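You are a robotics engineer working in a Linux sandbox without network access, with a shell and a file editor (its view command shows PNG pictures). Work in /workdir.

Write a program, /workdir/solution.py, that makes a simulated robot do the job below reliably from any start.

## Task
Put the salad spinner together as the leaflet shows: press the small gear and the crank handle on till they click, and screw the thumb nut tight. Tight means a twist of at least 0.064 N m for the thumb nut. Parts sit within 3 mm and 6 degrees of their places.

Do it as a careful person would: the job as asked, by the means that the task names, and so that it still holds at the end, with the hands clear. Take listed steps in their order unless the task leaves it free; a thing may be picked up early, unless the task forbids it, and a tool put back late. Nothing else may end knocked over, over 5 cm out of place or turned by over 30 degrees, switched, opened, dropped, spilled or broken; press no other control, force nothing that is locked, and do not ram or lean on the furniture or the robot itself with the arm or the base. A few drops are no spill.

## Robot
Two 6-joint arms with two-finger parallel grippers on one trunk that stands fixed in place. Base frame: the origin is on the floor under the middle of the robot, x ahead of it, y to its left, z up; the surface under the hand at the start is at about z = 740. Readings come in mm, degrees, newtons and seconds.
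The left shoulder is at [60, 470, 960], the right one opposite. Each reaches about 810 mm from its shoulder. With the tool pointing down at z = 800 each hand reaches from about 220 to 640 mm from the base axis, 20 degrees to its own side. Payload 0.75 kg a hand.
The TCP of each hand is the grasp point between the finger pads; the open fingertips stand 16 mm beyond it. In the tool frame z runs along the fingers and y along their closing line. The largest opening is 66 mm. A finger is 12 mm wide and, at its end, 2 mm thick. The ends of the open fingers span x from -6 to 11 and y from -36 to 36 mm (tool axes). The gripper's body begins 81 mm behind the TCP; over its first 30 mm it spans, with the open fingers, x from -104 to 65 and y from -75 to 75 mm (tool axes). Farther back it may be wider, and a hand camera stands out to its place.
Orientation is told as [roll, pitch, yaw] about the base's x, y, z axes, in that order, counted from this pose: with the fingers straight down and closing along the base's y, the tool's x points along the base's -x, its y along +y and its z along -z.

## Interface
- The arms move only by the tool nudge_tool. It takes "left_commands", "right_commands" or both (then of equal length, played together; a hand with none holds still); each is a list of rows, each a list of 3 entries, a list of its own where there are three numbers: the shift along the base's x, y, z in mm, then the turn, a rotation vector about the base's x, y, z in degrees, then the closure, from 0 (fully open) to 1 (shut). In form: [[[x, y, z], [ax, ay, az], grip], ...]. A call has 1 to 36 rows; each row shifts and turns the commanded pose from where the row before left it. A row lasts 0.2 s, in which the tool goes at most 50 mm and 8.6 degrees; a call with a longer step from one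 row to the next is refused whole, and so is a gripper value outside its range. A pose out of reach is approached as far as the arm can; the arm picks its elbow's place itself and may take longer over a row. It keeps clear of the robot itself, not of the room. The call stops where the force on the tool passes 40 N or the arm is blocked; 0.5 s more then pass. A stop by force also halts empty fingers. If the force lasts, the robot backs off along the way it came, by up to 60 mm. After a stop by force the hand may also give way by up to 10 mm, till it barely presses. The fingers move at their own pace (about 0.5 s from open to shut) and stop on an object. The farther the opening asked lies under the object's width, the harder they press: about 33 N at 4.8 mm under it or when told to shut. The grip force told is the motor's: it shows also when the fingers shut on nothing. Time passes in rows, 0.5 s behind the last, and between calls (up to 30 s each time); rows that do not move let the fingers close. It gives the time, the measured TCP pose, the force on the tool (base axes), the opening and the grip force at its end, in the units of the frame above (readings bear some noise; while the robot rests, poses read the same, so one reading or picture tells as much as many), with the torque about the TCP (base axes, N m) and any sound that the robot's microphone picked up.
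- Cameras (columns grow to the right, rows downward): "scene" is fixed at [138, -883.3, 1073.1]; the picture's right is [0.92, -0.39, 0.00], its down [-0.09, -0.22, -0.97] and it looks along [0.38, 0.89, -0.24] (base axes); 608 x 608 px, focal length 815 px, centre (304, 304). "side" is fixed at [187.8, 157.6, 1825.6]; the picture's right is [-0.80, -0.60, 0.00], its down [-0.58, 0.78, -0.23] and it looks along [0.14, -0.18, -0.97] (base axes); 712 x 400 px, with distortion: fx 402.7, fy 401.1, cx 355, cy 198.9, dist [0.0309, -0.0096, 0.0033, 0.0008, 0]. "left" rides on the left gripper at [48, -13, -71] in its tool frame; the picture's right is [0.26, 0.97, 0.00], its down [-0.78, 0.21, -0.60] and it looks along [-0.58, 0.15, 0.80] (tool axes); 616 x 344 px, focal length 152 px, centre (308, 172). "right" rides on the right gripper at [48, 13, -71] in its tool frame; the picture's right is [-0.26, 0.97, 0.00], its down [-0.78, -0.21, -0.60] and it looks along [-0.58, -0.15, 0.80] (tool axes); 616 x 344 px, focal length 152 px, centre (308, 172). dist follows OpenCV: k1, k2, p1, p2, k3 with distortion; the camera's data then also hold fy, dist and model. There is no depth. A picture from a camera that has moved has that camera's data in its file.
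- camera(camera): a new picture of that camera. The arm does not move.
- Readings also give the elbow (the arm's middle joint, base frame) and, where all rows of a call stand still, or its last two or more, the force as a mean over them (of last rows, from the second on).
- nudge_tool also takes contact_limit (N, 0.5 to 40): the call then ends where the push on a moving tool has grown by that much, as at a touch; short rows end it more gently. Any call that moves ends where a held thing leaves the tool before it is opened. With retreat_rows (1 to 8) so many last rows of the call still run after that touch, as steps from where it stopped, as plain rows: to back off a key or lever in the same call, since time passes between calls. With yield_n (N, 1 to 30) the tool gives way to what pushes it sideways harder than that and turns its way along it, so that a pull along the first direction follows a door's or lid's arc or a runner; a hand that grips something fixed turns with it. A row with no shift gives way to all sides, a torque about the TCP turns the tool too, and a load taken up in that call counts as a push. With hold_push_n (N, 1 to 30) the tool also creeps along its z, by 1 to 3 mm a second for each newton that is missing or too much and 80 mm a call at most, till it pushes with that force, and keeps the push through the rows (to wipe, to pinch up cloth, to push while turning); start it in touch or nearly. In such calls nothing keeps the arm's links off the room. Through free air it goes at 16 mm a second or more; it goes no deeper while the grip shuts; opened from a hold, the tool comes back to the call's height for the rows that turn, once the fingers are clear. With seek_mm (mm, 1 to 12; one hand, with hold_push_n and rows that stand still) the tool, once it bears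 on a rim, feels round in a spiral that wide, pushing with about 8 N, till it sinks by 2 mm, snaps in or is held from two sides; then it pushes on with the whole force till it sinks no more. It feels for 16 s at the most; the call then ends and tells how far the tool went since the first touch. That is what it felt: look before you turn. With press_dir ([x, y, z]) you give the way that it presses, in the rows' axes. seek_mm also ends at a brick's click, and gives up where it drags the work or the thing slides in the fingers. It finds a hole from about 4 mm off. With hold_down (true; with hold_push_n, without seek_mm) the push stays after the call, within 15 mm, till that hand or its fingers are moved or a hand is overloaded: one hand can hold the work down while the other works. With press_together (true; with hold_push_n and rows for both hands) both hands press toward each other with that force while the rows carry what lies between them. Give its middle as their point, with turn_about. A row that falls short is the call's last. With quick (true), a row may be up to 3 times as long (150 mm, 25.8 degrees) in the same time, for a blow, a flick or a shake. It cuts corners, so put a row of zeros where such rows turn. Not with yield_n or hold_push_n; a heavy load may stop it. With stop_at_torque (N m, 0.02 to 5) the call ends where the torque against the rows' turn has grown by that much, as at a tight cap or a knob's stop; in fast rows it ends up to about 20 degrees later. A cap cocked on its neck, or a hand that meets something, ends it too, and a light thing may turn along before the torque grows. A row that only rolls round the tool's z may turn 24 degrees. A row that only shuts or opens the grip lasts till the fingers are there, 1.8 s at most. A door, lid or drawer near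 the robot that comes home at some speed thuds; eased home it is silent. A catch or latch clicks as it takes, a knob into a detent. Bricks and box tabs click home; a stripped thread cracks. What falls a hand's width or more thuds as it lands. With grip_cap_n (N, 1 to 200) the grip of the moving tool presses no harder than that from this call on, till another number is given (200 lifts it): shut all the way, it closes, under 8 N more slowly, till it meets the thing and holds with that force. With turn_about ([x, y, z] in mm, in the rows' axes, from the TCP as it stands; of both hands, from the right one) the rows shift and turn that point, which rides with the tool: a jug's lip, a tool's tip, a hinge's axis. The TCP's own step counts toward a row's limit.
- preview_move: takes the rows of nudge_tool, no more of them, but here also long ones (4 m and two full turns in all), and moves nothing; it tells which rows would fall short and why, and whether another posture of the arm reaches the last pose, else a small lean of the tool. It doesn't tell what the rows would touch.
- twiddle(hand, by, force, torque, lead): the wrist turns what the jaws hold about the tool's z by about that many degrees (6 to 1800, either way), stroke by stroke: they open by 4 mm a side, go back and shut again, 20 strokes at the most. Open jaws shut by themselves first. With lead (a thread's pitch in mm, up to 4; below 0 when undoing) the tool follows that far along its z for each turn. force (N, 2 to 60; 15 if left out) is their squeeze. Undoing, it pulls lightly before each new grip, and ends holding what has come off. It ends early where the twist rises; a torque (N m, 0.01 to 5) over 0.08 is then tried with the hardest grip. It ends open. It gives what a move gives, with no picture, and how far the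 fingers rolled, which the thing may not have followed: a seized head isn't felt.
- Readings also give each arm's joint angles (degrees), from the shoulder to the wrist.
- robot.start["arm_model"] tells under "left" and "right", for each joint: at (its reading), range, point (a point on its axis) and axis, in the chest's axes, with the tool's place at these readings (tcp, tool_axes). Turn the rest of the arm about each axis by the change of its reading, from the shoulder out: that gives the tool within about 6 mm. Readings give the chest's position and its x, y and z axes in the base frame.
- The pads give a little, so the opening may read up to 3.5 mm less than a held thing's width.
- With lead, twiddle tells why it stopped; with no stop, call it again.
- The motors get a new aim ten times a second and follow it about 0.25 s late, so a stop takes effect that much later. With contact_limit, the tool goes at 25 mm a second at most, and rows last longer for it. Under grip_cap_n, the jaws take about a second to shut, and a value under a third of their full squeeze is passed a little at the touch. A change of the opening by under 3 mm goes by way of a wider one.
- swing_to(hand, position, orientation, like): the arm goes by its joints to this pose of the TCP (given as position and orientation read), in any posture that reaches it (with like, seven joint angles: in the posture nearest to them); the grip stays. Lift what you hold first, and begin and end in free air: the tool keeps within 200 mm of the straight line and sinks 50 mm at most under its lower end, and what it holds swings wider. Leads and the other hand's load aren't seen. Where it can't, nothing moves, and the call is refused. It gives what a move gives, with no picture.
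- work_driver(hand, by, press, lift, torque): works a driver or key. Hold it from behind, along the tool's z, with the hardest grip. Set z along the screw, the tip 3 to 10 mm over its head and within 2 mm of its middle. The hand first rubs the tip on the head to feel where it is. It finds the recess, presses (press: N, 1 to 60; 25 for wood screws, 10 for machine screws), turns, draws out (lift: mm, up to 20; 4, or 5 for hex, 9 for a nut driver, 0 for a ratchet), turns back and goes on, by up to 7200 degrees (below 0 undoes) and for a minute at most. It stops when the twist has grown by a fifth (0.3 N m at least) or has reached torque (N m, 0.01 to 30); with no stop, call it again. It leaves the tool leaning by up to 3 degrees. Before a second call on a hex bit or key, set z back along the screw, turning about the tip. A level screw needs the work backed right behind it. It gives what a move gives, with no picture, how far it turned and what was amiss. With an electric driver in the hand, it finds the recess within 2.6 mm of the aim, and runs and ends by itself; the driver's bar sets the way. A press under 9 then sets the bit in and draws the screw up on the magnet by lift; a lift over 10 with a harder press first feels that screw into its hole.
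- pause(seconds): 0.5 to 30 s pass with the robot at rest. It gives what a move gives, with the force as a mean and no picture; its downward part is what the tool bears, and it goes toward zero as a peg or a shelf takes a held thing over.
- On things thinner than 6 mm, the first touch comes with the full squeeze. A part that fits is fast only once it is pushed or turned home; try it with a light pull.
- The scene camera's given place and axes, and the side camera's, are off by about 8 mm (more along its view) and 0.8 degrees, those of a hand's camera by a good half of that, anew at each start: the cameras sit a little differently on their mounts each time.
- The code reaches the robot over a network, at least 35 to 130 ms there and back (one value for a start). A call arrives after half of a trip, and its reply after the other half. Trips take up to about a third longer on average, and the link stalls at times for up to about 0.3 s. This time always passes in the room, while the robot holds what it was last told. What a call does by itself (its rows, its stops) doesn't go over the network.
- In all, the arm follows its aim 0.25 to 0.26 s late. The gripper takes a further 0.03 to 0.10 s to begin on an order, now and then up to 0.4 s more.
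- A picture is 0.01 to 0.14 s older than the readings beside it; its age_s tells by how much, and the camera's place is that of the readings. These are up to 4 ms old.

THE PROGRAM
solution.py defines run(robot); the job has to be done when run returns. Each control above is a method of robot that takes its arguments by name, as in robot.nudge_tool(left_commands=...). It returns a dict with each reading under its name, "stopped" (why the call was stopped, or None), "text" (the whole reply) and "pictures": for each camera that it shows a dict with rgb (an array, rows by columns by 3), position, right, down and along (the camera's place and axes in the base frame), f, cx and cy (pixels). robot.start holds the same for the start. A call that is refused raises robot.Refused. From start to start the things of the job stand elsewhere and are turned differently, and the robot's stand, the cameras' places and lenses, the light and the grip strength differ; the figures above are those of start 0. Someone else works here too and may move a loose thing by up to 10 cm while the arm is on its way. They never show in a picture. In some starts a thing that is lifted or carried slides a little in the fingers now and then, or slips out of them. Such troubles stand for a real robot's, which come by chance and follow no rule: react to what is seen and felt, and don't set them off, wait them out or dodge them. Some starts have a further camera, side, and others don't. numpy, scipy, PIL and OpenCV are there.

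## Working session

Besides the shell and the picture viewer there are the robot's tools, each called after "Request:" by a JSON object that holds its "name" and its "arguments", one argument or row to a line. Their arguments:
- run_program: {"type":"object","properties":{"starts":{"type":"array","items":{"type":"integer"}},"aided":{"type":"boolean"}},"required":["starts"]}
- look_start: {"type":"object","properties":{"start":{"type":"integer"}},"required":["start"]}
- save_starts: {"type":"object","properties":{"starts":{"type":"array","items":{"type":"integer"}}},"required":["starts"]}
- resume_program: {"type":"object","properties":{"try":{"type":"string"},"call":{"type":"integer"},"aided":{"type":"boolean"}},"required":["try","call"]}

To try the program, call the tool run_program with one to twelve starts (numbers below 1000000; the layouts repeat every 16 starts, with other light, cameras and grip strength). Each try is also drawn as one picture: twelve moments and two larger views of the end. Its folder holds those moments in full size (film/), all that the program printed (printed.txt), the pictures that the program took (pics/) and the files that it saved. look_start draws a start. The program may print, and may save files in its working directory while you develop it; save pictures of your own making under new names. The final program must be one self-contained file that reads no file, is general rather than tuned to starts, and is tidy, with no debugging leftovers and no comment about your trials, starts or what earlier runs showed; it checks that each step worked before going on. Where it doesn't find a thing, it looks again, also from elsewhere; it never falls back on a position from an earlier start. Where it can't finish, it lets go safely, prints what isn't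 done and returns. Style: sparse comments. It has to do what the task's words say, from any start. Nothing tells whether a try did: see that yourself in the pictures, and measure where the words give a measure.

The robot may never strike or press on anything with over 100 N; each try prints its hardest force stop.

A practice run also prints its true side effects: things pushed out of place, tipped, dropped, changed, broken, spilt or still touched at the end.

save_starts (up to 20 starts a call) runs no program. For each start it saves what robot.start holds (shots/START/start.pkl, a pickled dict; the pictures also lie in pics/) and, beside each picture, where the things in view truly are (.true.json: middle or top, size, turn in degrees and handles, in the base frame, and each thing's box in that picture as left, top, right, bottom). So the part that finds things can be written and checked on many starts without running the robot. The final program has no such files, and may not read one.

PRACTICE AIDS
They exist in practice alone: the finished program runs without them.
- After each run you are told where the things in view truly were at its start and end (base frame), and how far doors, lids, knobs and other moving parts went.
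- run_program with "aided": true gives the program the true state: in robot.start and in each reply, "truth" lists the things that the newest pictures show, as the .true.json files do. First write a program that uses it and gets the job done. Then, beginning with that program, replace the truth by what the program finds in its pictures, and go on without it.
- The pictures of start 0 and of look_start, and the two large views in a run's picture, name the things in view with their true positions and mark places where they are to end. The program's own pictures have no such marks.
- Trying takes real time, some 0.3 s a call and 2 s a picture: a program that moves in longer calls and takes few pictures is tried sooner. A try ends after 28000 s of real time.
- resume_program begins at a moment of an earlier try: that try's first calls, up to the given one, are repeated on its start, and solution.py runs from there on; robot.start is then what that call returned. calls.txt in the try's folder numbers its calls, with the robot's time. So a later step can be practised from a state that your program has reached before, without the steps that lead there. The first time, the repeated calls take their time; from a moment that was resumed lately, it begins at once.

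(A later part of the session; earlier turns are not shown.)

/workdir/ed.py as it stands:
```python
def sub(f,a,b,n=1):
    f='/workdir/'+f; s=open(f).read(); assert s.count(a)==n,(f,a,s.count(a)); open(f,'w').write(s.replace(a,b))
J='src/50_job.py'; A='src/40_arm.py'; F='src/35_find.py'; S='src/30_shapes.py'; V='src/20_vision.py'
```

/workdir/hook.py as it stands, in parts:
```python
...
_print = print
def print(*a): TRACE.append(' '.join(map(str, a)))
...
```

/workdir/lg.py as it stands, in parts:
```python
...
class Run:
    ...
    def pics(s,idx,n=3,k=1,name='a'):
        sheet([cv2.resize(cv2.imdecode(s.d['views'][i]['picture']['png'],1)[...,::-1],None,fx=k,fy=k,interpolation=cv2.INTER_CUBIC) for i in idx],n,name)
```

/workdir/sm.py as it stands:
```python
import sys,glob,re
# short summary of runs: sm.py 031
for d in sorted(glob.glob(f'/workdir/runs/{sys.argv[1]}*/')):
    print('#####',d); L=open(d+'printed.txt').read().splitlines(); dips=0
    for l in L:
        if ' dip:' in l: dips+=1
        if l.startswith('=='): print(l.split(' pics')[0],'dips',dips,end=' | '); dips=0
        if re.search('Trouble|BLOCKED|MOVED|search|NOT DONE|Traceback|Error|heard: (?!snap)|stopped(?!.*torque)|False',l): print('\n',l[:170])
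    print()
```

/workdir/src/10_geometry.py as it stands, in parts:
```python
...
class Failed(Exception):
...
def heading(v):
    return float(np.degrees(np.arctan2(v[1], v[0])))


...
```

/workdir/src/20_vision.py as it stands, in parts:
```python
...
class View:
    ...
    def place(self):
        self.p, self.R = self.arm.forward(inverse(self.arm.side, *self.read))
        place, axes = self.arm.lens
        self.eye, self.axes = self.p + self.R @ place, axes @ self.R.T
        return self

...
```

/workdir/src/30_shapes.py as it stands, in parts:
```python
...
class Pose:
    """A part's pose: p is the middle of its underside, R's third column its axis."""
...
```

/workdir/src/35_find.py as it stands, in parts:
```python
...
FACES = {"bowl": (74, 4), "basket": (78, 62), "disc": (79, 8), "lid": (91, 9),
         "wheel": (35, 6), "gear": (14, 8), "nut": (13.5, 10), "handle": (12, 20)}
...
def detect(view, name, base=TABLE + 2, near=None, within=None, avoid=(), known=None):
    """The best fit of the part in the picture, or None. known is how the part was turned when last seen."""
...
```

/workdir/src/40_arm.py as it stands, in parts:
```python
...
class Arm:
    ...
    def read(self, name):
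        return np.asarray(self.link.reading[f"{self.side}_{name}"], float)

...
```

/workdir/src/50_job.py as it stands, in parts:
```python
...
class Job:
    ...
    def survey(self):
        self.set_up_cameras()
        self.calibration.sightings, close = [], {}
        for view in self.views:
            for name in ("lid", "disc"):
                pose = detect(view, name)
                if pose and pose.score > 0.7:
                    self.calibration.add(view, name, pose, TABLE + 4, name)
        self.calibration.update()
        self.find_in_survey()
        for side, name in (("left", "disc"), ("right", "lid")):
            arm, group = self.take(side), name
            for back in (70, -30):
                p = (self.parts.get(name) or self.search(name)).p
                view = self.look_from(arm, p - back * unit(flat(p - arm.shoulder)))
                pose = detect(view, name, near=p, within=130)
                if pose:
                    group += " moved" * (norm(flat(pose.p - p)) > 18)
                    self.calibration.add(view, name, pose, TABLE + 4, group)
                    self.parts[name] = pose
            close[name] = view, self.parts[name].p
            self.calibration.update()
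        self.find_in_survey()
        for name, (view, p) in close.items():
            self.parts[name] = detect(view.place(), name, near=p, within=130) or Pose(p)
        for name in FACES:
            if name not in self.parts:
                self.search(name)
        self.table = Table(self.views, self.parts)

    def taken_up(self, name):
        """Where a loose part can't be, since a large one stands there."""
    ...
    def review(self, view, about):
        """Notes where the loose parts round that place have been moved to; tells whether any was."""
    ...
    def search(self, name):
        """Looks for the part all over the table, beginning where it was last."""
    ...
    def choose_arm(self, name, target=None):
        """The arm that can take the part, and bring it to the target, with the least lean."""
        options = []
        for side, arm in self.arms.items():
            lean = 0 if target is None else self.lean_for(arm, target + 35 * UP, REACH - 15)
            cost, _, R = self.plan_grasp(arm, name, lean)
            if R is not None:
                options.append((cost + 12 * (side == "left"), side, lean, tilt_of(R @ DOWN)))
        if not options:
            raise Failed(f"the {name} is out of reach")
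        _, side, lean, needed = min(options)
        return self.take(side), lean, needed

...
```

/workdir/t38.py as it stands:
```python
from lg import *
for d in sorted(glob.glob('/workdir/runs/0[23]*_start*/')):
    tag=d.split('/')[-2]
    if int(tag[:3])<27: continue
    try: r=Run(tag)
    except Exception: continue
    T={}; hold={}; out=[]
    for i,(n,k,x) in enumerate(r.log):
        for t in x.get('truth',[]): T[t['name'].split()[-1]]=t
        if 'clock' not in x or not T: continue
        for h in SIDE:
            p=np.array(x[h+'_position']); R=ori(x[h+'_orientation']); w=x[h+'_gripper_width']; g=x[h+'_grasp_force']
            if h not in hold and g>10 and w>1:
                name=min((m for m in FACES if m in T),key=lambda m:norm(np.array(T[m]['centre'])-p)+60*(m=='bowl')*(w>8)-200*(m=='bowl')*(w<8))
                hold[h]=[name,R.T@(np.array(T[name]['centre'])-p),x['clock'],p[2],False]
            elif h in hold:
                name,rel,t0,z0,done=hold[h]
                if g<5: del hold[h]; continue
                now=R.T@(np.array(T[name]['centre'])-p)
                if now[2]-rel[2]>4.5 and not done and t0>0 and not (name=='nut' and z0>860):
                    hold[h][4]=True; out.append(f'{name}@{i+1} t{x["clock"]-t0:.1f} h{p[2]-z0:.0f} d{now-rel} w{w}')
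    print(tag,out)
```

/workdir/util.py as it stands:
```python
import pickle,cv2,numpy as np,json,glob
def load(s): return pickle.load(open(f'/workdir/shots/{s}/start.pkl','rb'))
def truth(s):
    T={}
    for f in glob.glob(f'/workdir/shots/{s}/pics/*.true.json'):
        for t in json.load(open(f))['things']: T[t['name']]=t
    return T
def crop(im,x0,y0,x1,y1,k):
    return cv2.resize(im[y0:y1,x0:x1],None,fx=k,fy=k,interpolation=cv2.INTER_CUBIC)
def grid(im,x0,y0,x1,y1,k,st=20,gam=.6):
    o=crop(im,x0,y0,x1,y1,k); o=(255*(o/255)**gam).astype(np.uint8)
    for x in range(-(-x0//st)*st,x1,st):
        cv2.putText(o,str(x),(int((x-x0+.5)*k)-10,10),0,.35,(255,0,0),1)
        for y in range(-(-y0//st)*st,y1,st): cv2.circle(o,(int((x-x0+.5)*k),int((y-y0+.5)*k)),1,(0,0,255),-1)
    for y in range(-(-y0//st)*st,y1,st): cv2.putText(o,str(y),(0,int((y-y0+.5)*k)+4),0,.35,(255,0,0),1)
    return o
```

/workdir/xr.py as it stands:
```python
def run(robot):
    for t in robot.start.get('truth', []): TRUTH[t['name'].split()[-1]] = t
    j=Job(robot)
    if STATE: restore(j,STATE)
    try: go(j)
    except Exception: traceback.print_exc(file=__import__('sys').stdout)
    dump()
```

Request:
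{"name": "run_program", "arguments": {
  "starts": [40,42,56,58,33,35,36,37,38,39,41,43],
  "aided": true
}}

```text
start 40: the program ran to its end; ended at 473 s after 383 calls; force stops 0; side effects: none; picture: runs/034_start40/film.png
truly, at the start (base frame, mm): spinner bowl middle [522.0, -18.0, 783.0], turned -84.0 degrees; spinner basket middle [434.0, 330.0, 776.0], turned -91.0 degrees; drive disc middle [585.0, 223.0, 766.0], turned -91.0 degrees; spinner lid middle [540.0, -243.0, 771.0], turned -86.0 degrees; crank wheel middle [370.0, -371.0, 762.0], turned -131.0 degrees; small gear middle [370.0, 37.0, 747.0], turned 30.0 degrees; thumb nut middle [547.0, -378.0, 751.0], turned -62.0 degrees; crank handle middle [477.0, -377.0, 759.0], turned -174.0 degrees; black parts tray middle [481.0, -291.0, 746.0], turned -86.0 degrees; grey parts tray middle [508.0, 279.0, 746.0], turned -91.0 degrees
truly, at the end (base frame, mm): spinner bowl middle [418.0, -5.0, 783.0], turned -85.0 degrees; spinner basket middle [418.0, -5.0, 781.0], turned -125.0 degrees; drive disc middle [419.0, -5.0, 829.0], turned -119.0 degrees; spinner lid middle [420.0, -4.0, 847.0], turned -134.0 degrees; crank wheel middle [378.0, -47.0, 859.0], turned -130.0 degrees; small gear middle [419.0, -5.0, 848.0], turned 50.0 degrees; thumb nut middle [384.0, -40.0, 870.0], turned -27.0 degrees; crank handle middle [354.0, -77.0, 878.0], turned -134.0 degrees; black parts tray middle [481.0, -291.0, 746.0], turned -86.0 degrees; grey parts tray middle [508.0, 279.0, 746.0], turned -91.0 degrees; green napkin middle [497.0, -636.0, 758.0]
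[]

start 42: the program ran to its end; ended at 543 s after 419 calls; force stops 0; side effects: none; picture: runs/034_start42/film.png
truly, at the start (base frame, mm): spinner bowl middle [533.0, 48.0, 783.0], turned -77.0 degrees; spinner basket middle [426.0, 393.0, 776.0], turned -94.0 degrees; drive disc middle [571.0, 276.0, 766.0], turned -94.0 degrees; spinner lid middle [552.0, -210.0, 771.0], turned -90.0 degrees; crank wheel middle [381.0, -310.0, 762.0], turned 57.0 degrees; small gear middle [589.0, -342.0, 751.0], turned 129.0 degrees; thumb nut middle [316.0, 2.0, 747.0], turned 106.0 degrees; crank handle middle [347.0, -154.0, 759.0], turned -48.0 degrees; black parts tray middle [490.0, -255.0, 746.0], turned -90.0 degrees
truly, at the end (base frame, mm): spinner bowl middle [381.0, 5.0, 783.0], turned -78.0 degrees; spinner basket middle [381.0, 5.0, 781.0], turned -137.0 degrees; drive disc middle [381.0, 5.0, 829.0], turned -129.0 degrees; spinner lid middle [381.0, 6.0, 847.0], turned -129.0 degrees; crank wheel middle [342.0, -40.0, 859.0], turned -134.0 degrees; small gear middle [381.0, 5.0, 848.0], turned 112.0 degrees; thumb nut middle [349.0, -34.0, 870.0], turned 97.0 degrees; crank handle middle [315.0, -68.0, 878.0], turned 45.0 degrees; grey parts tray middle [497.0, 337.0, 746.0], turned -94.0 degrees; black parts tray middle [490.0, -255.0, 746.0], turned -90.0 degrees; green napkin middle [497.0, -586.0, 758.0]
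[]

start 56: the program ran to its end; ended at 524 s after 415 calls; force stops 0; side effects: none; picture: runs/034_start56/film.png
truly, at the start (base frame, mm): spinner bowl middle [522.0, -18.0, 783.0], turned -84.0 degrees; spinner basket middle [434.0, 330.0, 776.0], turned -91.0 degrees; drive disc middle [585.0, 223.0, 766.0], turned -91.0 degrees; spinner lid middle [540.0, -243.0, 771.0], turned -86.0 degrees; crank wheel middle [370.0, -371.0, 762.0], turned -131.0 degrees; small gear middle [370.0, 37.0, 747.0], turned 30.0 degrees; thumb nut middle [547.0, -378.0, 751.0], turned -62.0 degrees; crank handle middle [477.0, -377.0, 759.0], turned -174.0 degrees; black parts tray middle [481.0, -291.0, 746.0], turned -86.0 degrees; green napkin middle [497.0, -636.0, 758.0]
truly, at the end (base frame, mm): spinner bowl middle [424.0, 5.0, 783.0], turned -83.0 degrees; spinner basket middle [425.0, 5.0, 781.0], turned -124.0 degrees; drive disc middle [423.0, 4.0, 829.0], turned -125.0 degrees; spinner lid middle [424.0, 5.0, 847.0], turned -127.0 degrees; crank wheel middle [388.0, -43.0, 859.0], turned -130.0 degrees; small gear middle [423.0, 4.0, 848.0], turned 45.0 degrees; thumb nut middle [393.0, -36.0, 870.0], turned -25.0 degrees; crank handle middle [363.0, -73.0, 878.0], turned -134.0 degrees; black parts tray middle [481.0, -291.0, 746.0], turned -86.0 degrees; grey parts tray middle [508.0, 279.0, 746.0], turned -91.0 degrees; green napkin middle [497.0, -636.0, 758.0]
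[]

start 58: the program ran to its end; ended at 558 s after 445 calls; force stops 0; side effects: none; picture: runs/034_start58/film.png
truly, at the start (base frame, mm): spinner bowl middle [533.0, 49.0, 783.0], turned -77.0 degrees; spinner basket middle [426.0, 393.0, 776.0], turned -94.0 degrees; drive disc middle [571.0, 277.0, 766.0], turned -94.0 degrees; spinner lid middle [552.0, -210.0, 771.0], turned -90.0 degrees; crank wheel middle [381.0, -310.0, 762.0], turned 57.0 degrees; small gear middle [589.0, -342.0, 751.0], turned 129.0 degrees; thumb nut middle [316.0, 2.0, 747.0], turned 106.0 degrees; crank handle middle [347.0, -154.0, 759.0], turned -48.0 degrees; black parts tray middle [490.0, -255.0, 746.0], turned -90.0 degrees; grey parts tray middle [497.0, 337.0, 746.0], turned -94.0 degrees
truly, at the end (base frame, mm): spinner bowl middle [391.0, 9.0, 783.0], turned -82.0 degrees; spinner basket middle [391.0, 9.0, 781.0], turned -136.0 degrees; drive disc middle [392.0, 10.0, 829.0], turned -135.0 degrees; spinner lid middle [392.0, 10.0, 847.0], turned -137.0 degrees; crank wheel middle [349.0, -31.0, 859.0], turned -141.0 degrees; small gear middle [392.0, 10.0, 848.0], turned -113.0 degrees; thumb nut middle [356.0, -25.0, 870.0], turned 90.0 degrees; crank handle middle [319.0, -55.0, 878.0], turned -7.0 degrees; grey parts tray middle [497.0, 337.0, 746.0], turned -94.0 degrees; black parts tray middle [491.0, -254.0, 746.0], turned -90.0 degrees; green napkin middle [498.0, -586.0, 758.0]
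['Trouble: the gear sits askew in the fingers.']

start 33: the program ran to its end; ended at 518 s after 391 calls; force stops 0; side effects: none; picture: runs/034_start33/film.png
truly, at the start (base frame, mm): spinner bowl middle [465.0, 35.0, 783.0], turned -90.0 degrees; spinner basket middle [353.0, 382.0, 776.0], turned -89.0 degrees; drive disc middle [508.0, 280.0, 766.0], turned -89.0 degrees; spinner lid middle [502.0, -210.0, 771.0], turned -90.0 degrees; crank wheel middle [320.0, -308.0, 762.0], turned 27.0 degrees; small gear middle [314.0, -216.0, 751.0], turned -148.0 degrees; thumb nut middle [330.0, -71.0, 747.0], turned -135.0 degrees; crank handle middle [391.0, -416.0, 755.0], turned -20.0 degrees; black parts tray middle [440.0, -255.0, 746.0], turned -90.0 degrees; grey parts tray middle [429.0, 334.0, 746.0], turned -89.0 degrees
truly, at the end (base frame, mm): spinner bowl middle [377.0, -1.0, 783.0], turned -90.0 degrees; spinner basket middle [377.0, -1.0, 781.0], turned -135.0 degrees; drive disc middle [376.0, -1.0, 829.0], turned -120.0 degrees; spinner lid middle [377.0, 0.0, 847.0], turned -132.0 degrees; crank wheel middle [337.0, -44.0, 859.0], turned -136.0 degrees; small gear middle [376.0, -1.0, 848.0], turned -134.0 degrees; thumb nut middle [343.0, -38.0, 870.0], turned -141.0 degrees; crank handle middle [309.0, -71.0, 878.0], turned 38.0 degrees; grey parts tray middle [429.0, 334.0, 746.0], turned -89.0 degrees; black parts tray middle [440.0, -255.0, 746.0], turned -90.0 degrees; green napkin middle [447.0, -586.0, 758.0]
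[]

start 35: the program ran to its end; ended at 502 s after 405 calls; force stops 0; side effects: none; picture: runs/034_start35/film.png
truly, at the start (base frame, mm): spinner bowl middle [445.0, 73.0, 783.0], turned -105.0 degrees; spinner basket middle [426.0, 444.0, 776.0], turned -98.0 degrees; drive disc middle [562.0, 318.0, 766.0], turned -98.0 degrees; spinner lid middle [552.0, -160.0, 771.0], turned -90.0 degrees; crank wheel middle [377.0, -290.0, 762.0], turned 84.0 degrees; small gear middle [423.0, -117.0, 751.0], turned 126.0 degrees; thumb nut middle [516.0, -333.0, 751.0], turned -117.0 degrees; crank handle middle [560.0, -287.0, 759.0], turned 79.0 degrees; black parts tray middle [490.0, -205.0, 746.0], turned -90.0 degrees; green napkin middle [497.0, -536.0, 758.0]
truly, at the end (base frame, mm): spinner bowl middle [414.0, 37.0, 783.0], turned -102.0 degrees; spinner basket middle [414.0, 36.0, 781.0], turned -145.0 degrees; drive disc middle [414.0, 37.0, 829.0], turned -128.0 degrees; spinner lid middle [414.0, 37.0, 847.0], turned -130.0 degrees; crank wheel middle [375.0, -9.0, 859.0], turned -132.0 degrees; small gear middle [414.0, 37.0, 848.0], turned 161.0 degrees; thumb nut middle [381.0, -2.0, 870.0], turned -139.0 degrees; crank handle middle [350.0, -37.0, 878.0], turned 115.0 degrees; grey parts tray middle [493.0, 384.0, 746.0], turned -98.0 degrees; black parts tray middle [492.0, -204.0, 746.0], turned -90.0 degrees; green napkin middle [497.0, -536.0, 758.0]
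['Trouble: the left arm was stopped on its way.']

start 36: the program ran to its end; ended at 539 s after 423 calls; force stops 0; side effects: none; picture: runs/034_start36/film.png
truly, at the start (base frame, mm): spinner bowl middle [420.0, -29.0, 783.0], turned 83.0 degrees; spinner basket middle [429.0, 288.0, 776.0], turned -89.0 degrees; drive disc middle [584.0, 187.0, 766.0], turned -89.0 degrees; spinner lid middle [552.0, -310.0, 771.0], turned -90.0 degrees; crank wheel middle [372.0, -429.0, 762.0], turned 149.0 degrees; small gear middle [306.0, -170.0, 747.0], turned -55.0 degrees; thumb nut middle [422.0, -301.0, 751.0], turned -22.0 degrees; crank handle middle [334.0, -263.0, 759.0], turned -91.0 degrees; black parts tray middle [490.0, -355.0, 746.0], turned -90.0 degrees; grey parts tray middle [505.0, 240.0, 746.0], turned -89.0 degrees
truly, at the end (base frame, mm): spinner bowl middle [374.0, -13.0, 783.0], turned 74.0 degrees; spinner basket middle [375.0, -13.0, 781.0], turned -126.0 degrees; drive disc middle [375.0, -12.0, 829.0], turned -125.0 degrees; spinner lid middle [376.0, -11.0, 847.0], turned -134.0 degrees; crank wheel middle [334.0, -54.0, 859.0], turned -135.0 degrees; small gear middle [375.0, -12.0, 848.0], turned 33.0 degrees; thumb nut middle [340.0, -47.0, 870.0], turned -1.0 degrees; crank handle middle [306.0, -81.0, 878.0], turned -70.0 degrees; black parts tray middle [490.0, -355.0, 746.0], turned -90.0 degrees; grey parts tray middle [505.0, 240.0, 746.0], turned -89.0 degrees
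['Trouble: the right arm was stopped on its way.']

start 37: the program ran to its end; ended at 493 s after 394 calls; force stops 0; side effects: none; picture: runs/034_start37/film.png
truly, at the start (base frame, mm): spinner bowl middle [515.0, -15.0, 783.0], turned -90.0 degrees; spinner basket middle [440.0, 305.0, 776.0], turned -93.0 degrees; drive disc middle [586.0, 192.0, 766.0], turned -93.0 degrees; spinner lid middle [552.0, -260.0, 771.0], turned -90.0 degrees; crank wheel middle [382.0, -359.0, 762.0], turned -7.0 degrees; small gear middle [365.0, 42.0, 747.0], turned 97.0 degrees; thumb nut middle [377.0, -127.0, 747.0], turned 94.0 degrees; crank handle middle [333.0, -274.0, 759.0], turned 179.0 degrees; grey parts tray middle [511.0, 251.0, 746.0], turned -93.0 degrees; black parts tray middle [490.0, -305.0, 746.0], turned -90.0 degrees
truly, at the end (base frame, mm): spinner bowl middle [388.0, 9.0, 783.0], turned -90.0 degrees; spinner basket middle [389.0, 8.0, 781.0], turned -128.0 degrees; drive disc middle [389.0, 10.0, 829.0], turned -107.0 degrees; spinner lid middle [389.0, 10.0, 847.0], turned -124.0 degrees; crank wheel middle [356.0, -40.0, 859.0], turned -120.0 degrees; small gear middle [389.0, 10.0, 848.0], turned 91.0 degrees; thumb nut middle [361.0, -32.0, 870.0], turned 69.0 degrees; crank handle middle [337.0, -73.0, 878.0], turned 149.0 degrees; black parts tray middle [490.0, -305.0, 746.0], turned -90.0 degrees; grey parts tray middle [511.0, 251.0, 746.0], turned -93.0 degrees; green napkin middle [497.0, -636.0, 758.0]
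[]

start 38: the program ran to its end; ended at 210 s after 168 calls; force stops 0; side effects: none; picture: runs/034_start38/film.png
truly, at the start (base frame, mm): spinner bowl middle [438.0, 41.0, 783.0], turned -95.0 degrees; spinner basket middle [481.0, 384.0, 776.0], turned -93.0 degrees; drive disc middle [628.0, 270.0, 766.0], turned -93.0 degrees; spinner lid middle [612.0, -194.0, 772.0], turned -179.0 degrees; crank wheel middle [548.0, -439.0, 759.0], turned 70.0 degrees; small gear middle [413.0, -134.0, 751.0], turned 110.0 degrees; thumb nut middle [470.0, -276.0, 751.0], turned 93.0 degrees; crank handle middle [489.0, -140.0, 759.0], turned 122.0 degrees; black parts tray middle [544.0, -255.0, 746.0], turned -90.0 degrees; grey parts tray middle [553.0, 330.0, 746.0], turned -93.0 degrees
truly, at the end (base frame, mm): spinner bowl middle [432.0, 17.0, 783.0], turned -99.0 degrees; spinner basket middle [433.0, 16.0, 781.0], turned -125.0 degrees; drive disc middle [434.0, 16.0, 829.0], turned -129.0 degrees; spinner lid middle [616.0, -189.0, 772.0], turned 180.0 degrees; crank wheel middle [548.0, -439.0, 759.0], turned 70.0 degrees; small gear middle [427.0, -359.0, 751.0], turned 153.0 degrees; thumb nut middle [473.0, -267.0, 751.0], turned 91.0 degrees; crank handle middle [495.0, -132.0, 759.0], turned 121.0 degrees; black parts tray middle [547.0, -248.0, 746.0], turned -91.0 degrees; grey parts tray middle [553.0, 330.0, 746.0], turned -93.0 degrees; green napkin middle [547.0, -586.0, 758.0]
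['Trouble: the left arm was stopped on its way.', 'Trouble: the lid is out of reach.', 'Trouble: the lid is out of reach.', 'Trouble: the lid is out of reach.', 'Trouble: the lid is out of reach.', 'NOT DONE put the lid on']

start 39: the program ran to its end; ended at 527 s after 400 calls; force stops 0; side effects: none; picture: runs/034_start39/film.png
truly, at the start (base frame, mm): spinner bowl middle [519.0, 132.0, 783.0], turned -84.0 degrees; spinner basket middle [428.0, 493.0, 776.0], turned -93.0 degrees; drive disc middle [574.0, 379.0, 766.0], turned -93.0 degrees; spinner lid middle [553.0, -98.0, 771.0], turned -92.0 degrees; crank wheel middle [390.0, -200.0, 762.0], turned 84.0 degrees; small gear middle [320.0, 231.0, 747.0], turned -152.0 degrees; thumb nut middle [347.0, -80.0, 751.0], turned 165.0 degrees; crank handle middle [604.0, -217.0, 759.0], turned 73.0 degrees; black parts tray middle [490.0, -141.0, 746.0], turned -92.0 degrees; grey parts tray middle [500.0, 439.0, 746.0], turned -93.0 degrees
truly, at the end (base frame, mm): spinner bowl middle [396.0, 89.0, 783.0], turned -99.0 degrees; spinner basket middle [396.0, 88.0, 781.0], turned -160.0 degrees; drive disc middle [395.0, 88.0, 829.0], turned -69.0 degrees; spinner lid middle [395.0, 87.0, 847.0], turned -129.0 degrees; crank wheel middle [357.0, 41.0, 859.0], turned -130.0 degrees; small gear middle [395.0, 88.0, 848.0], turned -174.0 degrees; thumb nut middle [363.0, 48.0, 870.0], turned -148.0 degrees; crank handle middle [333.0, 11.0, 878.0], turned 110.0 degrees; grey parts tray middle [500.0, 439.0, 746.0], turned -93.0 degrees; black parts tray middle [490.0, -145.0, 746.0], turned -91.0 degrees; green napkin middle [498.0, -486.0, 758.0]
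[]

start 41: the program ran to its end; ended at 498 s after 403 calls; force stops 0; side effects: none; picture: runs/034_start41/film.png
truly, at the start (base frame, mm): spinner bowl middle [465.0, 35.0, 783.0], turned -90.0 degrees; spinner basket middle [377.0, 353.0, 776.0], turned -93.0 degrees; drive disc middle [525.0, 240.0, 766.0], turned -93.0 degrees; spinner lid middle [516.0, -257.0, 771.0], turned 138.0 degrees; crank wheel middle [313.0, -335.0, 762.0], turned 134.0 degrees; small gear middle [505.0, -88.0, 747.0], turned -100.0 degrees; thumb nut middle [286.0, 12.0, 747.0], turned 60.0 degrees; crank handle middle [286.0, -138.0, 759.0], turned 164.0 degrees; black parts tray middle [440.0, -255.0, 746.0], turned -90.0 degrees; grey parts tray middle [450.0, 299.0, 746.0], turned -93.0 degrees
truly, at the end (base frame, mm): spinner bowl middle [354.0, 46.0, 783.0], turned -89.0 degrees; spinner basket middle [354.0, 46.0, 781.0], turned -129.0 degrees; drive disc middle [354.0, 46.0, 829.0], turned -63.0 degrees; spinner lid middle [355.0, 47.0, 847.0], turned -102.0 degrees; crank wheel middle [343.0, -12.0, 859.0], turned -99.0 degrees; small gear middle [354.0, 46.0, 848.0], turned -121.0 degrees; thumb nut middle [344.0, -2.0, 870.0], turned 53.0 degrees; crank handle middle [337.0, -50.0, 878.0], turned -127.0 degrees; black parts tray middle [440.0, -255.0, 746.0], turned -90.0 degrees; grey parts tray middle [450.0, 299.0, 746.0], turned -93.0 degrees; green napkin middle [447.0, -586.0, 758.0]
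[]

start 43: the program ran to its end; ended at 488 s after 384 calls; force stops 0; side effects: none; picture: runs/034_start43/film.png
truly, at the start (base frame, mm): spinner bowl middle [343.0, -57.0, 783.0], turned -102.0 degrees; spinner basket middle [352.0, 271.0, 776.0], turned -88.0 degrees; drive disc middle [509.0, 172.0, 766.0], turned -88.0 degrees; spinner lid middle [501.0, -305.0, 771.0], turned -93.0 degrees; crank wheel middle [324.0, -265.0, 762.0], turned -66.0 degrees; small gear middle [552.0, 4.0, 747.0], turned 43.0 degrees; thumb nut middle [491.0, -523.0, 747.0], turned 169.0 degrees; crank handle middle [523.0, -93.0, 755.0], turned -150.0 degrees; grey parts tray middle [429.0, 224.0, 746.0], turned -88.0 degrees; black parts tray middle [436.0, -347.0, 746.0], turned -93.0 degrees; green napkin middle [447.0, -686.0, 758.0]
truly, at the end (base frame, mm): spinner bowl middle [363.0, -27.0, 783.0], turned -110.0 degrees; spinner basket middle [364.0, -27.0, 781.0], turned -117.0 degrees; drive disc middle [364.0, -26.0, 829.0], turned -121.0 degrees; spinner lid middle [365.0, -26.0, 847.0], turned -141.0 degrees; crank wheel middle [317.0, -62.0, 859.0], turned -147.0 degrees; small gear middle [364.0, -26.0, 848.0], turned 41.0 degrees; thumb nut middle [325.0, -57.0, 870.0], turned -72.0 degrees; crank handle middle [285.0, -83.0, 878.0], turned -129.0 degrees; black parts tray middle [436.0, -347.0, 746.0], turned -93.0 degrees; grey parts tray middle [429.0, 224.0, 746.0], turned -88.0 degrees; green napkin middle [447.0, -686.0, 758.0]
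[]
```

```bash
cd /workdir && python3 - <<'EOF'
from ed import *
sub('hook.py',"traceback.print_exc(file=__import__('sys').stdout)","print(traceback.format_exc()); _print('CRASH')") if "traceback.print_exc(file=__import__('sys').stdout)" in open('hook.py').read() else print('no')
sub('sm.py',"open(d+'printed.txt')","open((glob.glob(d+'trace.txt') or [d+'printed.txt'])[0])")
sub('sm.py',"print(l.split(' pics')[0],'dips',dips,end=' | ')","print(l.split()[1]+'@'+l.split()[4]+'/'+str(dips),end=' ')")
sub('sm.py',"'Trouble|BLOCKED|","r'Trouble|BLOCKED.*,\\d\\d+\\.\\d$|")
EOF
tail -8 hook.py; python3 sm.py 034; python3 t38.py | tail -12
```

```text
no
def whole(j, first=0, last=99):
    j.next = getattr(j, 'next', first)
    for i, (words, step) in enumerate(j.steps()):
        if j.next <= i <= last:
            if not j.attempt(step): print('NOT DONE', words); break
            j.next = i + 1; mark(j, str(i))
    j.attempt(j.clear_hands)
TRIES = 3; T0 = time.time()
##### /workdir/runs/034_start33/
0@21/0 1@69/0 2@109/1 3@146/1 4@192/1 5@222/1 6@262/1 7@297/1 8@353/0 9@389/1 
##### /workdir/runs/034_start35/
0@22/0 1@69/0 
    [84] stopped in row 11 (left hand): the held thing left the tool; the commanded pose is now the measured one

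 Trouble: the left arm was stopped on its way.

  95 search: basket (423.4,307.3,746.3 y-0 t5.0 s1.00/92) T(420,310 z741 y-122 t4)
2@132/1 3@170/1 4@216/1 5@254/1 6@287/1 7@318/1 8@375/0 9@403/1 
##### /workdir/runs/034_start36/
0@21/0 1@68/0 2@114/1 3@149/1 4@189/1 5@229/2 
    [241] stopped in row 6 (right hand): the held thing left the tool; the commanded pose is now the measured one

 Trouble: the right arm was stopped on its way.

  264 search: wheel (431.2,-406.6,744.2 y172 t0.1 s0.63/108) T(423,-402 z744 y172 t0)
6@298/1 7@328/1 8@388/0 9@421/1 
##### /workdir/runs/034_start37/
0@21/0 1@89/0 2@128/1 3@162/1 4@203/1 5@236/1 6@272/1 7@304/1 8@362/0 9@392/1 
##### /workdir/runs/034_start38/
0@21/0 1@77/0 
    [91] stopped in row 3 (left hand): the held thing left the tool; the commanded pose is now the measured one

 Trouble: the left arm was stopped on its way.
2@128/1 3@166/1 
 Trouble: the lid is out of reach.

 Trouble: the lid is out of reach.

 Trouble: the lid is out of reach.

 Trouble: the lid is out of reach.

 NOT DONE put the lid on

##### /workdir/runs/034_start39/
0@21/0 1@71/0 2@111/1 3@146/1 4@193/1 5@227/1 6@264/1 7@298/1 8@361/0 9@398/1 
##### /workdir/runs/034_start40/
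0@22/0 
  50 review: MOVED bowl507.9,-8.3,739.0 basket424.5,336.1,744.8 disc572.2,259.2,741.4 lid530.6,-231.7,743.1 wheel369.0,-358.1,741.5 gear360.6,-199.3,743.7 nut541.7,-369.3,
1@71/0 2@114/1 3@151/1 4@195/1 5@229/1 6@262/1 7@293/1 8@352/0 
  381 seated: False (339.7,-71.4,862.7 y41 t0.4) rel -0.3,-0.4,3.3 T(354,-77 z863 y-134 t0)
9@381/1 
##### /workdir/runs/034_start41/
0@21/0 1@69/0 2@106/1 3@140/1 4@183/1 5@228/2 6@267/1 7@297/1 8@358/0 9@401/1 
##### /workdir/runs/034_start42/
0@21/0 1@108/0 2@145/1 3@181/1 4@230/1 5@260/1 6@303/1 7@334/1 8@390/0 
  417 seated: False (324.1,-65.2,863.9 y16 t0.2) rel 0.4,-1.9,3.1 T(315,-68 z863 y45 t0)
9@417/1 
##### /workdir/runs/034_start43/
0@22/0 1@42/0 2@86/1 3@121/1 4@164/1 5@223/1 6@262/1 7@292/1 8@352/0 9@382/1 
##### /workdir/runs/034_start56/
0@21/0 1@65/0 
  89 lower: BLOCKED 3.8,0.2,14.9
2@135/1 3@171/1 4@213/1 5@246/1 6@282/1 7@317/1 8@383/0 9@413/1 
##### /workdir/runs/034_start58/
0@22/0 1@93/0 2@132/1 3@171/1 4@213/1 
 Trouble: the gear sits askew in the fingers.
5@288/3 6@322/1 7@355/1 8@410/0 9@443/1 
034_start33 ['basket@82 t2.9 h115 d[-0.88 -0.13 24.41] w23.6', 'disc@122 t2.8 h115 d[-0.35 -0.16 11.91] w10.9']
034_start35 ['bowl@62 t3.0 h24 d[ 0.21 -0.75  5.99] w3.6', 'basket@84 t5.5 h110 d[ 32.78  66.95 105.55] w0.0']
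034_start36 ['wheel@241 t3.3 h135 d[-26.9  -19.03 136.39] w0.0']
034_start37 []
034_start38 ['disc@142 t2.9 h113 d[ 1.69  0.84 18.3 ] w10.5']
034_start39 []
034_start40 []
034_start41 []
034_start42 []
034_start43 ['disc@105 t8.7 h80 d[-1.99 -0.89  7.32] w10.8']
034_start56 ['bowl@87 t3.2 h28 d[-0.9  -6.02 19.29] w2.9', 'lid@188 t6.1 h134 d[ 2.26 -1.85  5.05] w29.3']
034_start58 ['nut@39 t7.2 h129 d[  7.38 -10.1    4.99] w26.1', 'basket@113 t11.2 h35 d[ 2.11 -1.42  5.58] w23.7', 'disc@144 t1.3 h25 d[ 1.07 -1.61 11.9 ] w10.7']
```

```bash
cd /workdir && head -14 runs/034_start38/trace.txt | cut -c1-420; python3 - <<'EOF'
from lg import *
r=Run('034_start38')
for k in '03':
    s=pickle.loads(r.d['states'][k]); l=s['job']['parts']['lid'][1]; print(l['p'],heading(l['R'][:,0]),l['support'])
for f in r.fits:
    if f['name']=='lid' and f['by2']!='?': print(f['view'],f['by'],f['by2'],f['result'][0],round(heading(f['result'][1][:,0])),round(f['result'][2],2),end=' | ')
r.pics([8,9],2)
EOF
```

```text
 21 survey: bowl(2.4,-2.0,1.8) basket(5.5,-2.6,1.7) disc(4.0,-2.3,-0.5) lid(2.9,-1.8,-0.8) wheel(0.7,0.5,0.5) gear(7.2,3.4,-2.1) nut(2.2,-1.0,-2.4) handle(2.6,-0.4,-1.2) front 366 
    l[0.8,0.2,-0.3,-1.3,-1.2,-2.2] lens -4.9,0.6,1.0 0.1,-0.3,-0.1 r[-1.0,0.1,0.0,1.9,-0.4,-0.0] lens 1.7,-0.2,-0.1 0.1,0.1,0.0
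== 0 at call 21 clock 39.3 pics 10 cpu 30 wall 167
 25 inspect: bowl (441.3,40.4,741.0 y-0 t0.2 s1.00/241) T(438,41 z740 y-95 t0)
 25 choose_spot: 436.0,20.0,740.0
 34 lower: BLOCKED 2.1,1.6,8.2
 44 pick: gear (416.6,-134.1,741.2 y20 t0.0 s0.76/72) r lean0 q6 70 str492 w30.6 held 4.4,-0.0,18.6 T(412,-130 z764 y109 t1)
 44 free_place: 428.0,-360.0,744.0
 55 push: 0.0 (427.8,-360.6,743.9 y63 t0.2) T(427,-359 z744 y153 t3) F-0
 61 inspect: bowl (440.9,40.2,741.3 y0 t0.1 s1.00/239) T(438,41 z740 y-95 t0)
 73 lower: BLOCKED 1.8,0.7,2.3
 77 inspect: bowl (435.5,15.6,740.5 y0 t0.1 s1.00/239) T(432,16 z740 y-99 t0)
== 1 at call 77 clock 122.8 pics 17 cpu 33 wall 254
 79 inspect: bowl (435.1,15.8,740.6 y-0 t0.0 s0.99/242) T(432,16 z740 y-99 t0)
[ 614.87 -195.76  743.23] 27.994828768504505 0.8602941176470589
[ 614.87 -195.76  743.23] 27.994828768504505 0.8602941176470589
0 <genexpr> detect [448.69  48.2  741.87] 0 0.19 | 1 <genexpr> detect [ 624.86 -192.94  743.18] 0 1.0 | 1 <genexpr> detect [432.03  18.97 742.1 ] 0 0.24 | 1 <genexpr> detect [450.79 270.06 741.41] 0 0.12 | 2 <genexpr> detect [456.33  45.96 741.81] 0 0.45 | 2 <genexpr> detect [238.73 488.12 741.65] 0 0.1 | 3 <genexpr> detect [ 628.09 -201.36  745.11] 0 1.0 | 3 <genexpr> detect [255.97 242.31 741.94] 0 0.18 | 3 <genexpr> detect [471.21   6.08 742.07] 0 0.12 | 3 add survey [ 620.64 -201.26  753.63] 178 1.0 | 4 <genexpr> detect [ 613.9  -200.4   744.67] 0 1.0 | 4 <genexpr> detect [474.2  148.74 741.67] 0 0.22 | 4 add survey [ 613.68 -200.43  745.26] 168 1.0 | 5 <genexpr> detect [ 621.99 -197.68  745.26] 0 1.0 | 5 <genexpr> detect [460.92 188.22 742.31] 0 0.18 | 5 <genexpr> detect [448.74  -9.71 741.9 ] 0 0.15 | 5 add survey [ 616.99 -197.9   749.93] 178 1.0 | 0 <genexpr> detect [459.72  35.23 741.94] 0 0.22 | 0 <genexpr>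 detect [255.54 483.92 742.11] 0 0.02 | 1 <genexpr> detect [ 616.09 -196.76  742.54] 0 1.0 | 1 <genexpr> detect [433.61  24.83 742.05] 0 0.23 | 1 <genexpr> detect [467.4  273.44 741.81] 0 0.1 | 2 <genexpr> detect [460.4   36.56 741.93] 0 0.48 | 2 <genexpr> detect [268.53 489.34 742.28] 0 0.11 | 3 <genexpr> detect [ 616.18 -192.74  743.22] 0 1.0 | 3 <genexpr> detect [248.22 261.99 741.94] 0 0.14 | 3 <genexpr> detect [468.47  18.22 742.08] 0 0.15 | 4 <genexpr> detect [ 615.41 -193.06  743.8 ] 0 1.0 | 4 <genexpr> detect [487.93 181.32 741.55] 0 0.26 | 4 <genexpr> detect [435.17  57.96 741.89] 0 0.32 | 5 <genexpr> detect [ 616.38 -194.19  743.36] 0 1.0 | 5 <genexpr> detect [469.46 223.22 741.86] 0 0.2 | 5 <genexpr> detect [459.2   10.81 741.45] 0 0.16 | 8 <genexpr> detect [ 614.92 -193.07  743.14] 0 1.0 | 8 add survey [ 614.93 -193.1   743.16] 172 1.0 | 9 <genexpr> detect [ 614.99 -192.85  742.08] 0 0.85 | 9 <genexpr> detect [ 615.01 -192.87  742.08] 0 0.85 | 9 <genexpr> detect [ 614.99 -192.85  742.08] 0 0.85 | 9 <genexpr> detect [ 614.94 -192.77  742.08] 0 0.88 | 9 <genexpr> detect [ 614.99 -192.85  742.08] 0 0.86 | 9 add survey [ 614.98 -192.84  742.1 ] 28 0.87 | 0 <genexpr> detect [456.53  33.74 742.01] 0 0.21 | 0 <genexpr> detect [247.58 480.82 741.81] 0 0.04 | 1 <genexpr> detect [ 612.88 -200.19  742.6 ] 0 1.0 | 1 <genexpr> detect [435.01  21.77 741.95] 0 0.27 | 1 <genexpr> detect [466.19 270.21 741.83] 0 0.09 | 2 <genexpr> detect [456.39  31.79 741.78] 0 0.54 | 2 <genexpr> detect [261.49 487.14 741.57] 0 0.07 | 3 <genexpr> detect [ 615.64 -195.47  743.36] 0 1.0 | 3 <genexpr> detect [246.09 258.98 741.93] 0 0.16 | 3 <genexpr> detect [470.    16.67 742.04] 0 0.13 | 4 <genexpr> detect [ 614.08 -195.24  744.36] 0 1.0 | 4 <genexpr> detect [484.62 180.31 741.52] 0 0.24 | 4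 <genexpr> detect [433.65  56.15 741.9 ] 0 0.33 | 5 <genexpr> detect [ 615.46 -196.24  743.37] 0 1.0 | 5 <genexpr> detect [467.68 219.55 741.83] 0 0.19 | 5 <genexpr> detect [458.32   8.81 741.4 ] 0 0.17 | 9 <genexpr> detect [ 614.87 -195.76  743.23] 0 0.86 | 9 <genexpr> detect [ 614.89 -195.79  743.23] 0 0.85 | 9 <genexpr> detect [ 614.87 -195.77  743.23] 0 0.86 | 9 <genexpr> detect [ 614.85 -195.75  743.23] 0 0.86 | 9 <genexpr> detect [ 614.87 -195.77  743.23] 0 0.86 | 14 <genexpr> detect [ 618.04 -192.05  744.55] 0 0.98 | 
```

View /workdir/v/a.png

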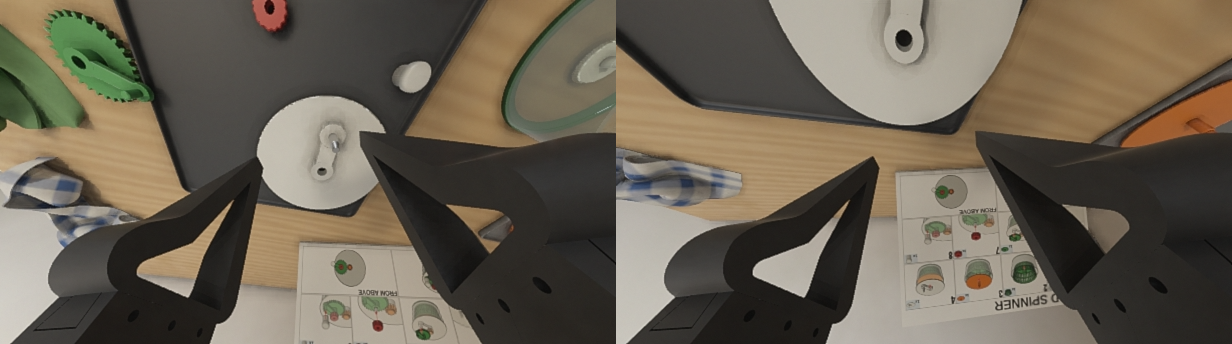

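```bash
cd /workdir && cat t23.py | head -50; python3 - <<'EOF'
from util import *
import glob
for s in range(16):
    T=truth(s)
    try: print(s,' '.join(f"{n}({T[n]['centre'][0]:.0f},{T[n]['centre'][1]:.0f},y{T[n]['yaw']:.0f})" for n in T if n.split()[-1] in('lid','wheel','bowl','disc','basket')))
    except Exception as e: print(type(T),e); break
EOF
```

```text
# planner check on true layouts
from dev import *
exec(open('src/40_arm.py').read()+open('src/50_job.py').read())
class Rb: start={}
for s in range(16):
    T=truth(s); j=Job(Rb)
    for n,t in T.items():
        w=n.split()[-1]
        if w in FACES:
            p=flat(t['centre'],t['foot_top_z'][0]); j.parts[w]=Pose(p-9.9*toward(t['yaw'])*(w=='wheel'),spin(t['yaw']))
    t=Table.__new__(Table); t.cells=np.dstack([*(np.indices(t.SIZE)*t.STEP+t.CORNER[:,None,None]),np.zeros(t.SIZE)]); t.tray=np.zeros(t.SIZE,np.uint8)
    trays=[x for n,x in T.items() if 'tray' in n and 'size' in x]
    if s==3: trays.append(dict(centre=[495,360],size=[300,340],yaw=-90))
    for x in trays:
        l=(t.cells-flat(x['centre']))@spin(x['yaw']); t.tray|=((abs(l[...,0])<150)&(abs(l[...,1])<170)).astype(np.uint8)
    t.margin=sum(cv2.distanceTransform(m,cv2.DIST_L2,5) for m in (t.tray,1-t.tray))*4; t.front=min(p.p[0]-FACES[n][0] for n,p in j.parts.items()); j.table=t
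    j.take=lambda side:j.arms[side]
    j.spot=j.choose_spot(); out=f'{s}: bowl {j.parts["bowl"].p[:2]} -> {j.spot[:2]} L{norm(flat(j.spot-shoulder("left"))):.0f} R{norm(flat(j.spot-shoulder("right"))):.0f} m{t.margin[t.cell(j.spot)]:.0f}'
    for n in SMALL:
        if elbow_room(j.parts[n].p-j.spot)<0:
            arm,_,need=j.choose_arm(n); c=j.plan_grasp(arm,n,0)[0]; q=j.free_place(arm,n); out+=f' | {n} {arm.side[0]}{need:.0f} c{c:.0f}->{q[:2]}'; j.parts[n].p=q
    j.parts['bowl'].p=j.spot; out+='\n      '
    for n,seat in SEATS.items():
        e=j.entry(n); arm,lean,need=j.choose_arm(n,e); c,p,R=j.plan_grasp(arm,n,lean); out+=f' {n}:{arm.side[0]}{lean}/{need:.0f} c{c-need:.0f} q{arm.inverse(p,R)[5]:.0f}'
        j.parts[n]=Pose(j.parts[seat.parent].at(seat.x,seat.home),spin(heading(shoulder('right')-j.spot)))
    print(out,'stud',min(norm(flat(j.parts['nut'].p-shoulder(h))) for h in SIDE).__round__())
0 spinner bowl(516,-26,y6) spinner basket(367,336,y-89) drive disc(521,232,y-89) spinner lid(497,-257,y-91) crank wheel(304,-365,y93)
1 spinner bowl(465,35,y-90) spinner basket(353,382,y-89) drive disc(508,280,y-89) spinner lid(502,-210,y-90) crank wheel(320,-308,y27)
2 spinner bowl(555,84,y-99) spinner basket(423,420,y-88) drive disc(580,321,y-88) spinner lid(552,-160,y-90) crank wheel(388,-316,y-17)
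3 spinner bowl(445,73,y-105) spinner basket(426,444,y-98) drive disc(562,318,y-98) spinner lid(552,-160,y-90) crank wheel(377,-290,y84)
4 spinner bowl(420,-29,y83) spinner basket(429,288,y-89) drive disc(584,187,y-89) spinner lid(552,-310,y-90) crank wheel(372,-429,y149)
5 spinner bowl(515,-15,y-90) spinner basket(440,305,y-93) drive disc(586,192,y-93) spinner lid(552,-260,y-90) crank wheel(382,-359,y-7)
6 spinner bowl(438,41,y-95) spinner basket(481,384,y-93) drive disc(628,271,y-93) spinner lid(612,-194,y-179) crank wheel(548,-439,y70)
7 spinner bowl(519,132,y-84) spinner basket(428,493,y-93) drive disc(574,379,y-93) spinner lid(553,-98,y-92) crank wheel(390,-200,y84)
8 spinner bowl(522,-18,y-84) spinner basket(433,330,y-91) drive disc(585,223,y-91) spinner lid(540,-242,y-86) crank wheel(370,-371,y-131)
9 spinner bowl(465,35,y-90) spinner basket(377,353,y-93) drive disc(525,240,y-93) spinner lid(516,-257,y138) crank wheel(313,-335,y134)
10 spinner bowl(533,48,y-77) spinner basket(426,393,y-94) drive disc(571,276,y-94) spinner lid(552,-210,y-90) crank wheel(381,-310,y57)
11 spinner bowl(343,-57,y-102) spinner basket(352,271,y-88) drive disc(509,172,y-88) spinner lid(501,-305,y-93) crank wheel(324,-265,y-66)
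12 spinner bowl(576,-24,y75) spinner basket(411,311,y-84) drive disc(575,223,y-84) spinner lid(572,-279,y64) crank wheel(395,-375,y-90)
13 spinner bowl(514,110,y91) spinner basket(355,461,y-89) drive disc(510,360,y-89) spinner lid(502,-110,y-90) crank wheel(367,-273,y-96)
14 spinner bowl(486,50,y-173) spinner basket(475,373,y-84) drive disc(638,285,y-84) spinner lid(606,-231,y-85) crank wheel(445,-325,y-90)
15 spinner bowl(512,53,y179) spinner basket(375,384,y-96) drive disc(516,264,y-96) spinner lid(491,-214,y-87) crank wheel(332,-299,y-51)
```

```bash
cd /workdir && cat x9.py; cat > e3.py <<'EOF'
from ed import *
sub(J,'''        for name, (view, p) in close.items():
            self.parts[name] = detect(view.place(), name, near=p, within=130) or Pose(p)
        for name in FACES:
            if name not in self.parts:
                self.search(name)
''','''        for name in FACES:
            if name not in self.parts:
                self.search(name)
        for view in close:
            self.review(view.place(), view.p)
''')
sub(J,'''            close[name] = view, self.parts[name].p
''','''            close.append(view)
''')
sub(J,"self.calibration.sightings, close = [], {}","self.calibration.sightings, close = [], []")
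sub(J,'''        if not options:
            raise Failed(f"the {name} is out of reach")
''','''        if not options:
            self.search(name)
            raise Failed(f"the {name} is out of reach")
''')
sub('x9.py',"traceback.print_exc(file=__import__('sys').stdout)","print(traceback.format_exc()); _print('CRASH')")
EOF
python3 e3.py; sed -n '/def survey/,/def taken_up/p' src/50_job.py; grep -n -B3 -A3 "MOVED" runs/034_start40/trace.txt | cut -c1-300; head -2 runs/034_start40/trace.txt | cut -c1-300
```

```text
def run(robot):
    for t in robot.start.get('truth', []): TRUTH[t['name'].split()[-1]] = t
    j=Job(robot)
    if STATE: restore(j,STATE)
    try: go(j)
    except Exception: traceback.print_exc(file=__import__('sys').stdout)
    dump()
def go(j): whole(j)
    def survey(self):
        self.set_up_cameras()
        self.calibration.sightings, close = [], []
        for view in self.views:
            for name in ("lid", "disc"):
                pose = detect(view, name)
                if pose and pose.score > 0.7:
                    self.calibration.add(view, name, pose, TABLE + 4, name)
        self.calibration.update()
        self.find_in_survey()
        for side, name in (("left", "disc"), ("right", "lid")):
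            arm, group = self.take(side), name
            for back in (70, -30):
                p = (self.parts.get(name) or self.search(name)).p
                view = self.look_from(arm, p - back * unit(flat(p - arm.shoulder)))
                pose = detect(view, name, near=p, within=130)
                if pose:
                    group += " moved" * (norm(flat(pose.p - p)) > 18)
                    self.calibration.add(view, name, pose, TABLE + 4, group)
                    self.parts[name] = pose
            close.append(view)
            self.calibration.update()
        self.find_in_survey()
        for name in FACES:
            if name not in self.parts:
                self.search(name)
        for view in close:
            self.review(view.place(), view.p)
        self.table = Table(self.views, self.parts)

    def taken_up(self, name):
7- 33 free_place: 360.0,-200.0,744.0
8- 45 push: 0.0 (360.6,-199.3,743.7 y13 t0.3) T(371,-205 z744 y42 t0) F-1
9- 50 inspect: bowl (507.9,-8.3,739.0 y-0 t0.4 s1.00/218) T(522,-18 z740 y-84 t0)
10: 50 review: MOVED bowl507.9,-8.3,739.0 basket424.5,336.1,744.8 disc572.2,259.2,741.4 lid530.6,-231.7,743.1 wheel369.0,-358.1,741.5 gear360.6,-199.3,743.7 nut541.7,-369.3,741.9 handle473.0,-370.4,742.2
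11- 50 choose_spot: 404.0,4.0,740.0
12- 53 inspect: bowl (507.6,-8.4,738.8 y-0 t0.3 s1.00/218) T(522,-18 z740 y-84 t0)
13- 71 inspect: bowl (402.5,5.8,739.0 y0 t0.6 s0.99/242) T(417,-2 z740 y-83 t0)
 22 survey: bowl(-2.6,7.1,2.6) basket(-9.5,6.1,0.8) disc(-5.6,10.6,-1.2) lid(-9.4,11.3,-0.9) wheel(-7.2,5.2,-2.5) gear(-3.8,7.5,1.9) nut(-5.3,8.7,-2.1) handle(-4.0,6.6,-1.8) front 334 
    l[-0.0,0.3,-0.2,-3.1,3.8,-3.5] lens -2.7,-2.9,8.6 -0.0,-0.1,-0.1 r[0.0,-0.1,0.2,3.5,0.8,2.6] lens -3.0,-2.7,5.5 0.1,-0.1,0.3
```

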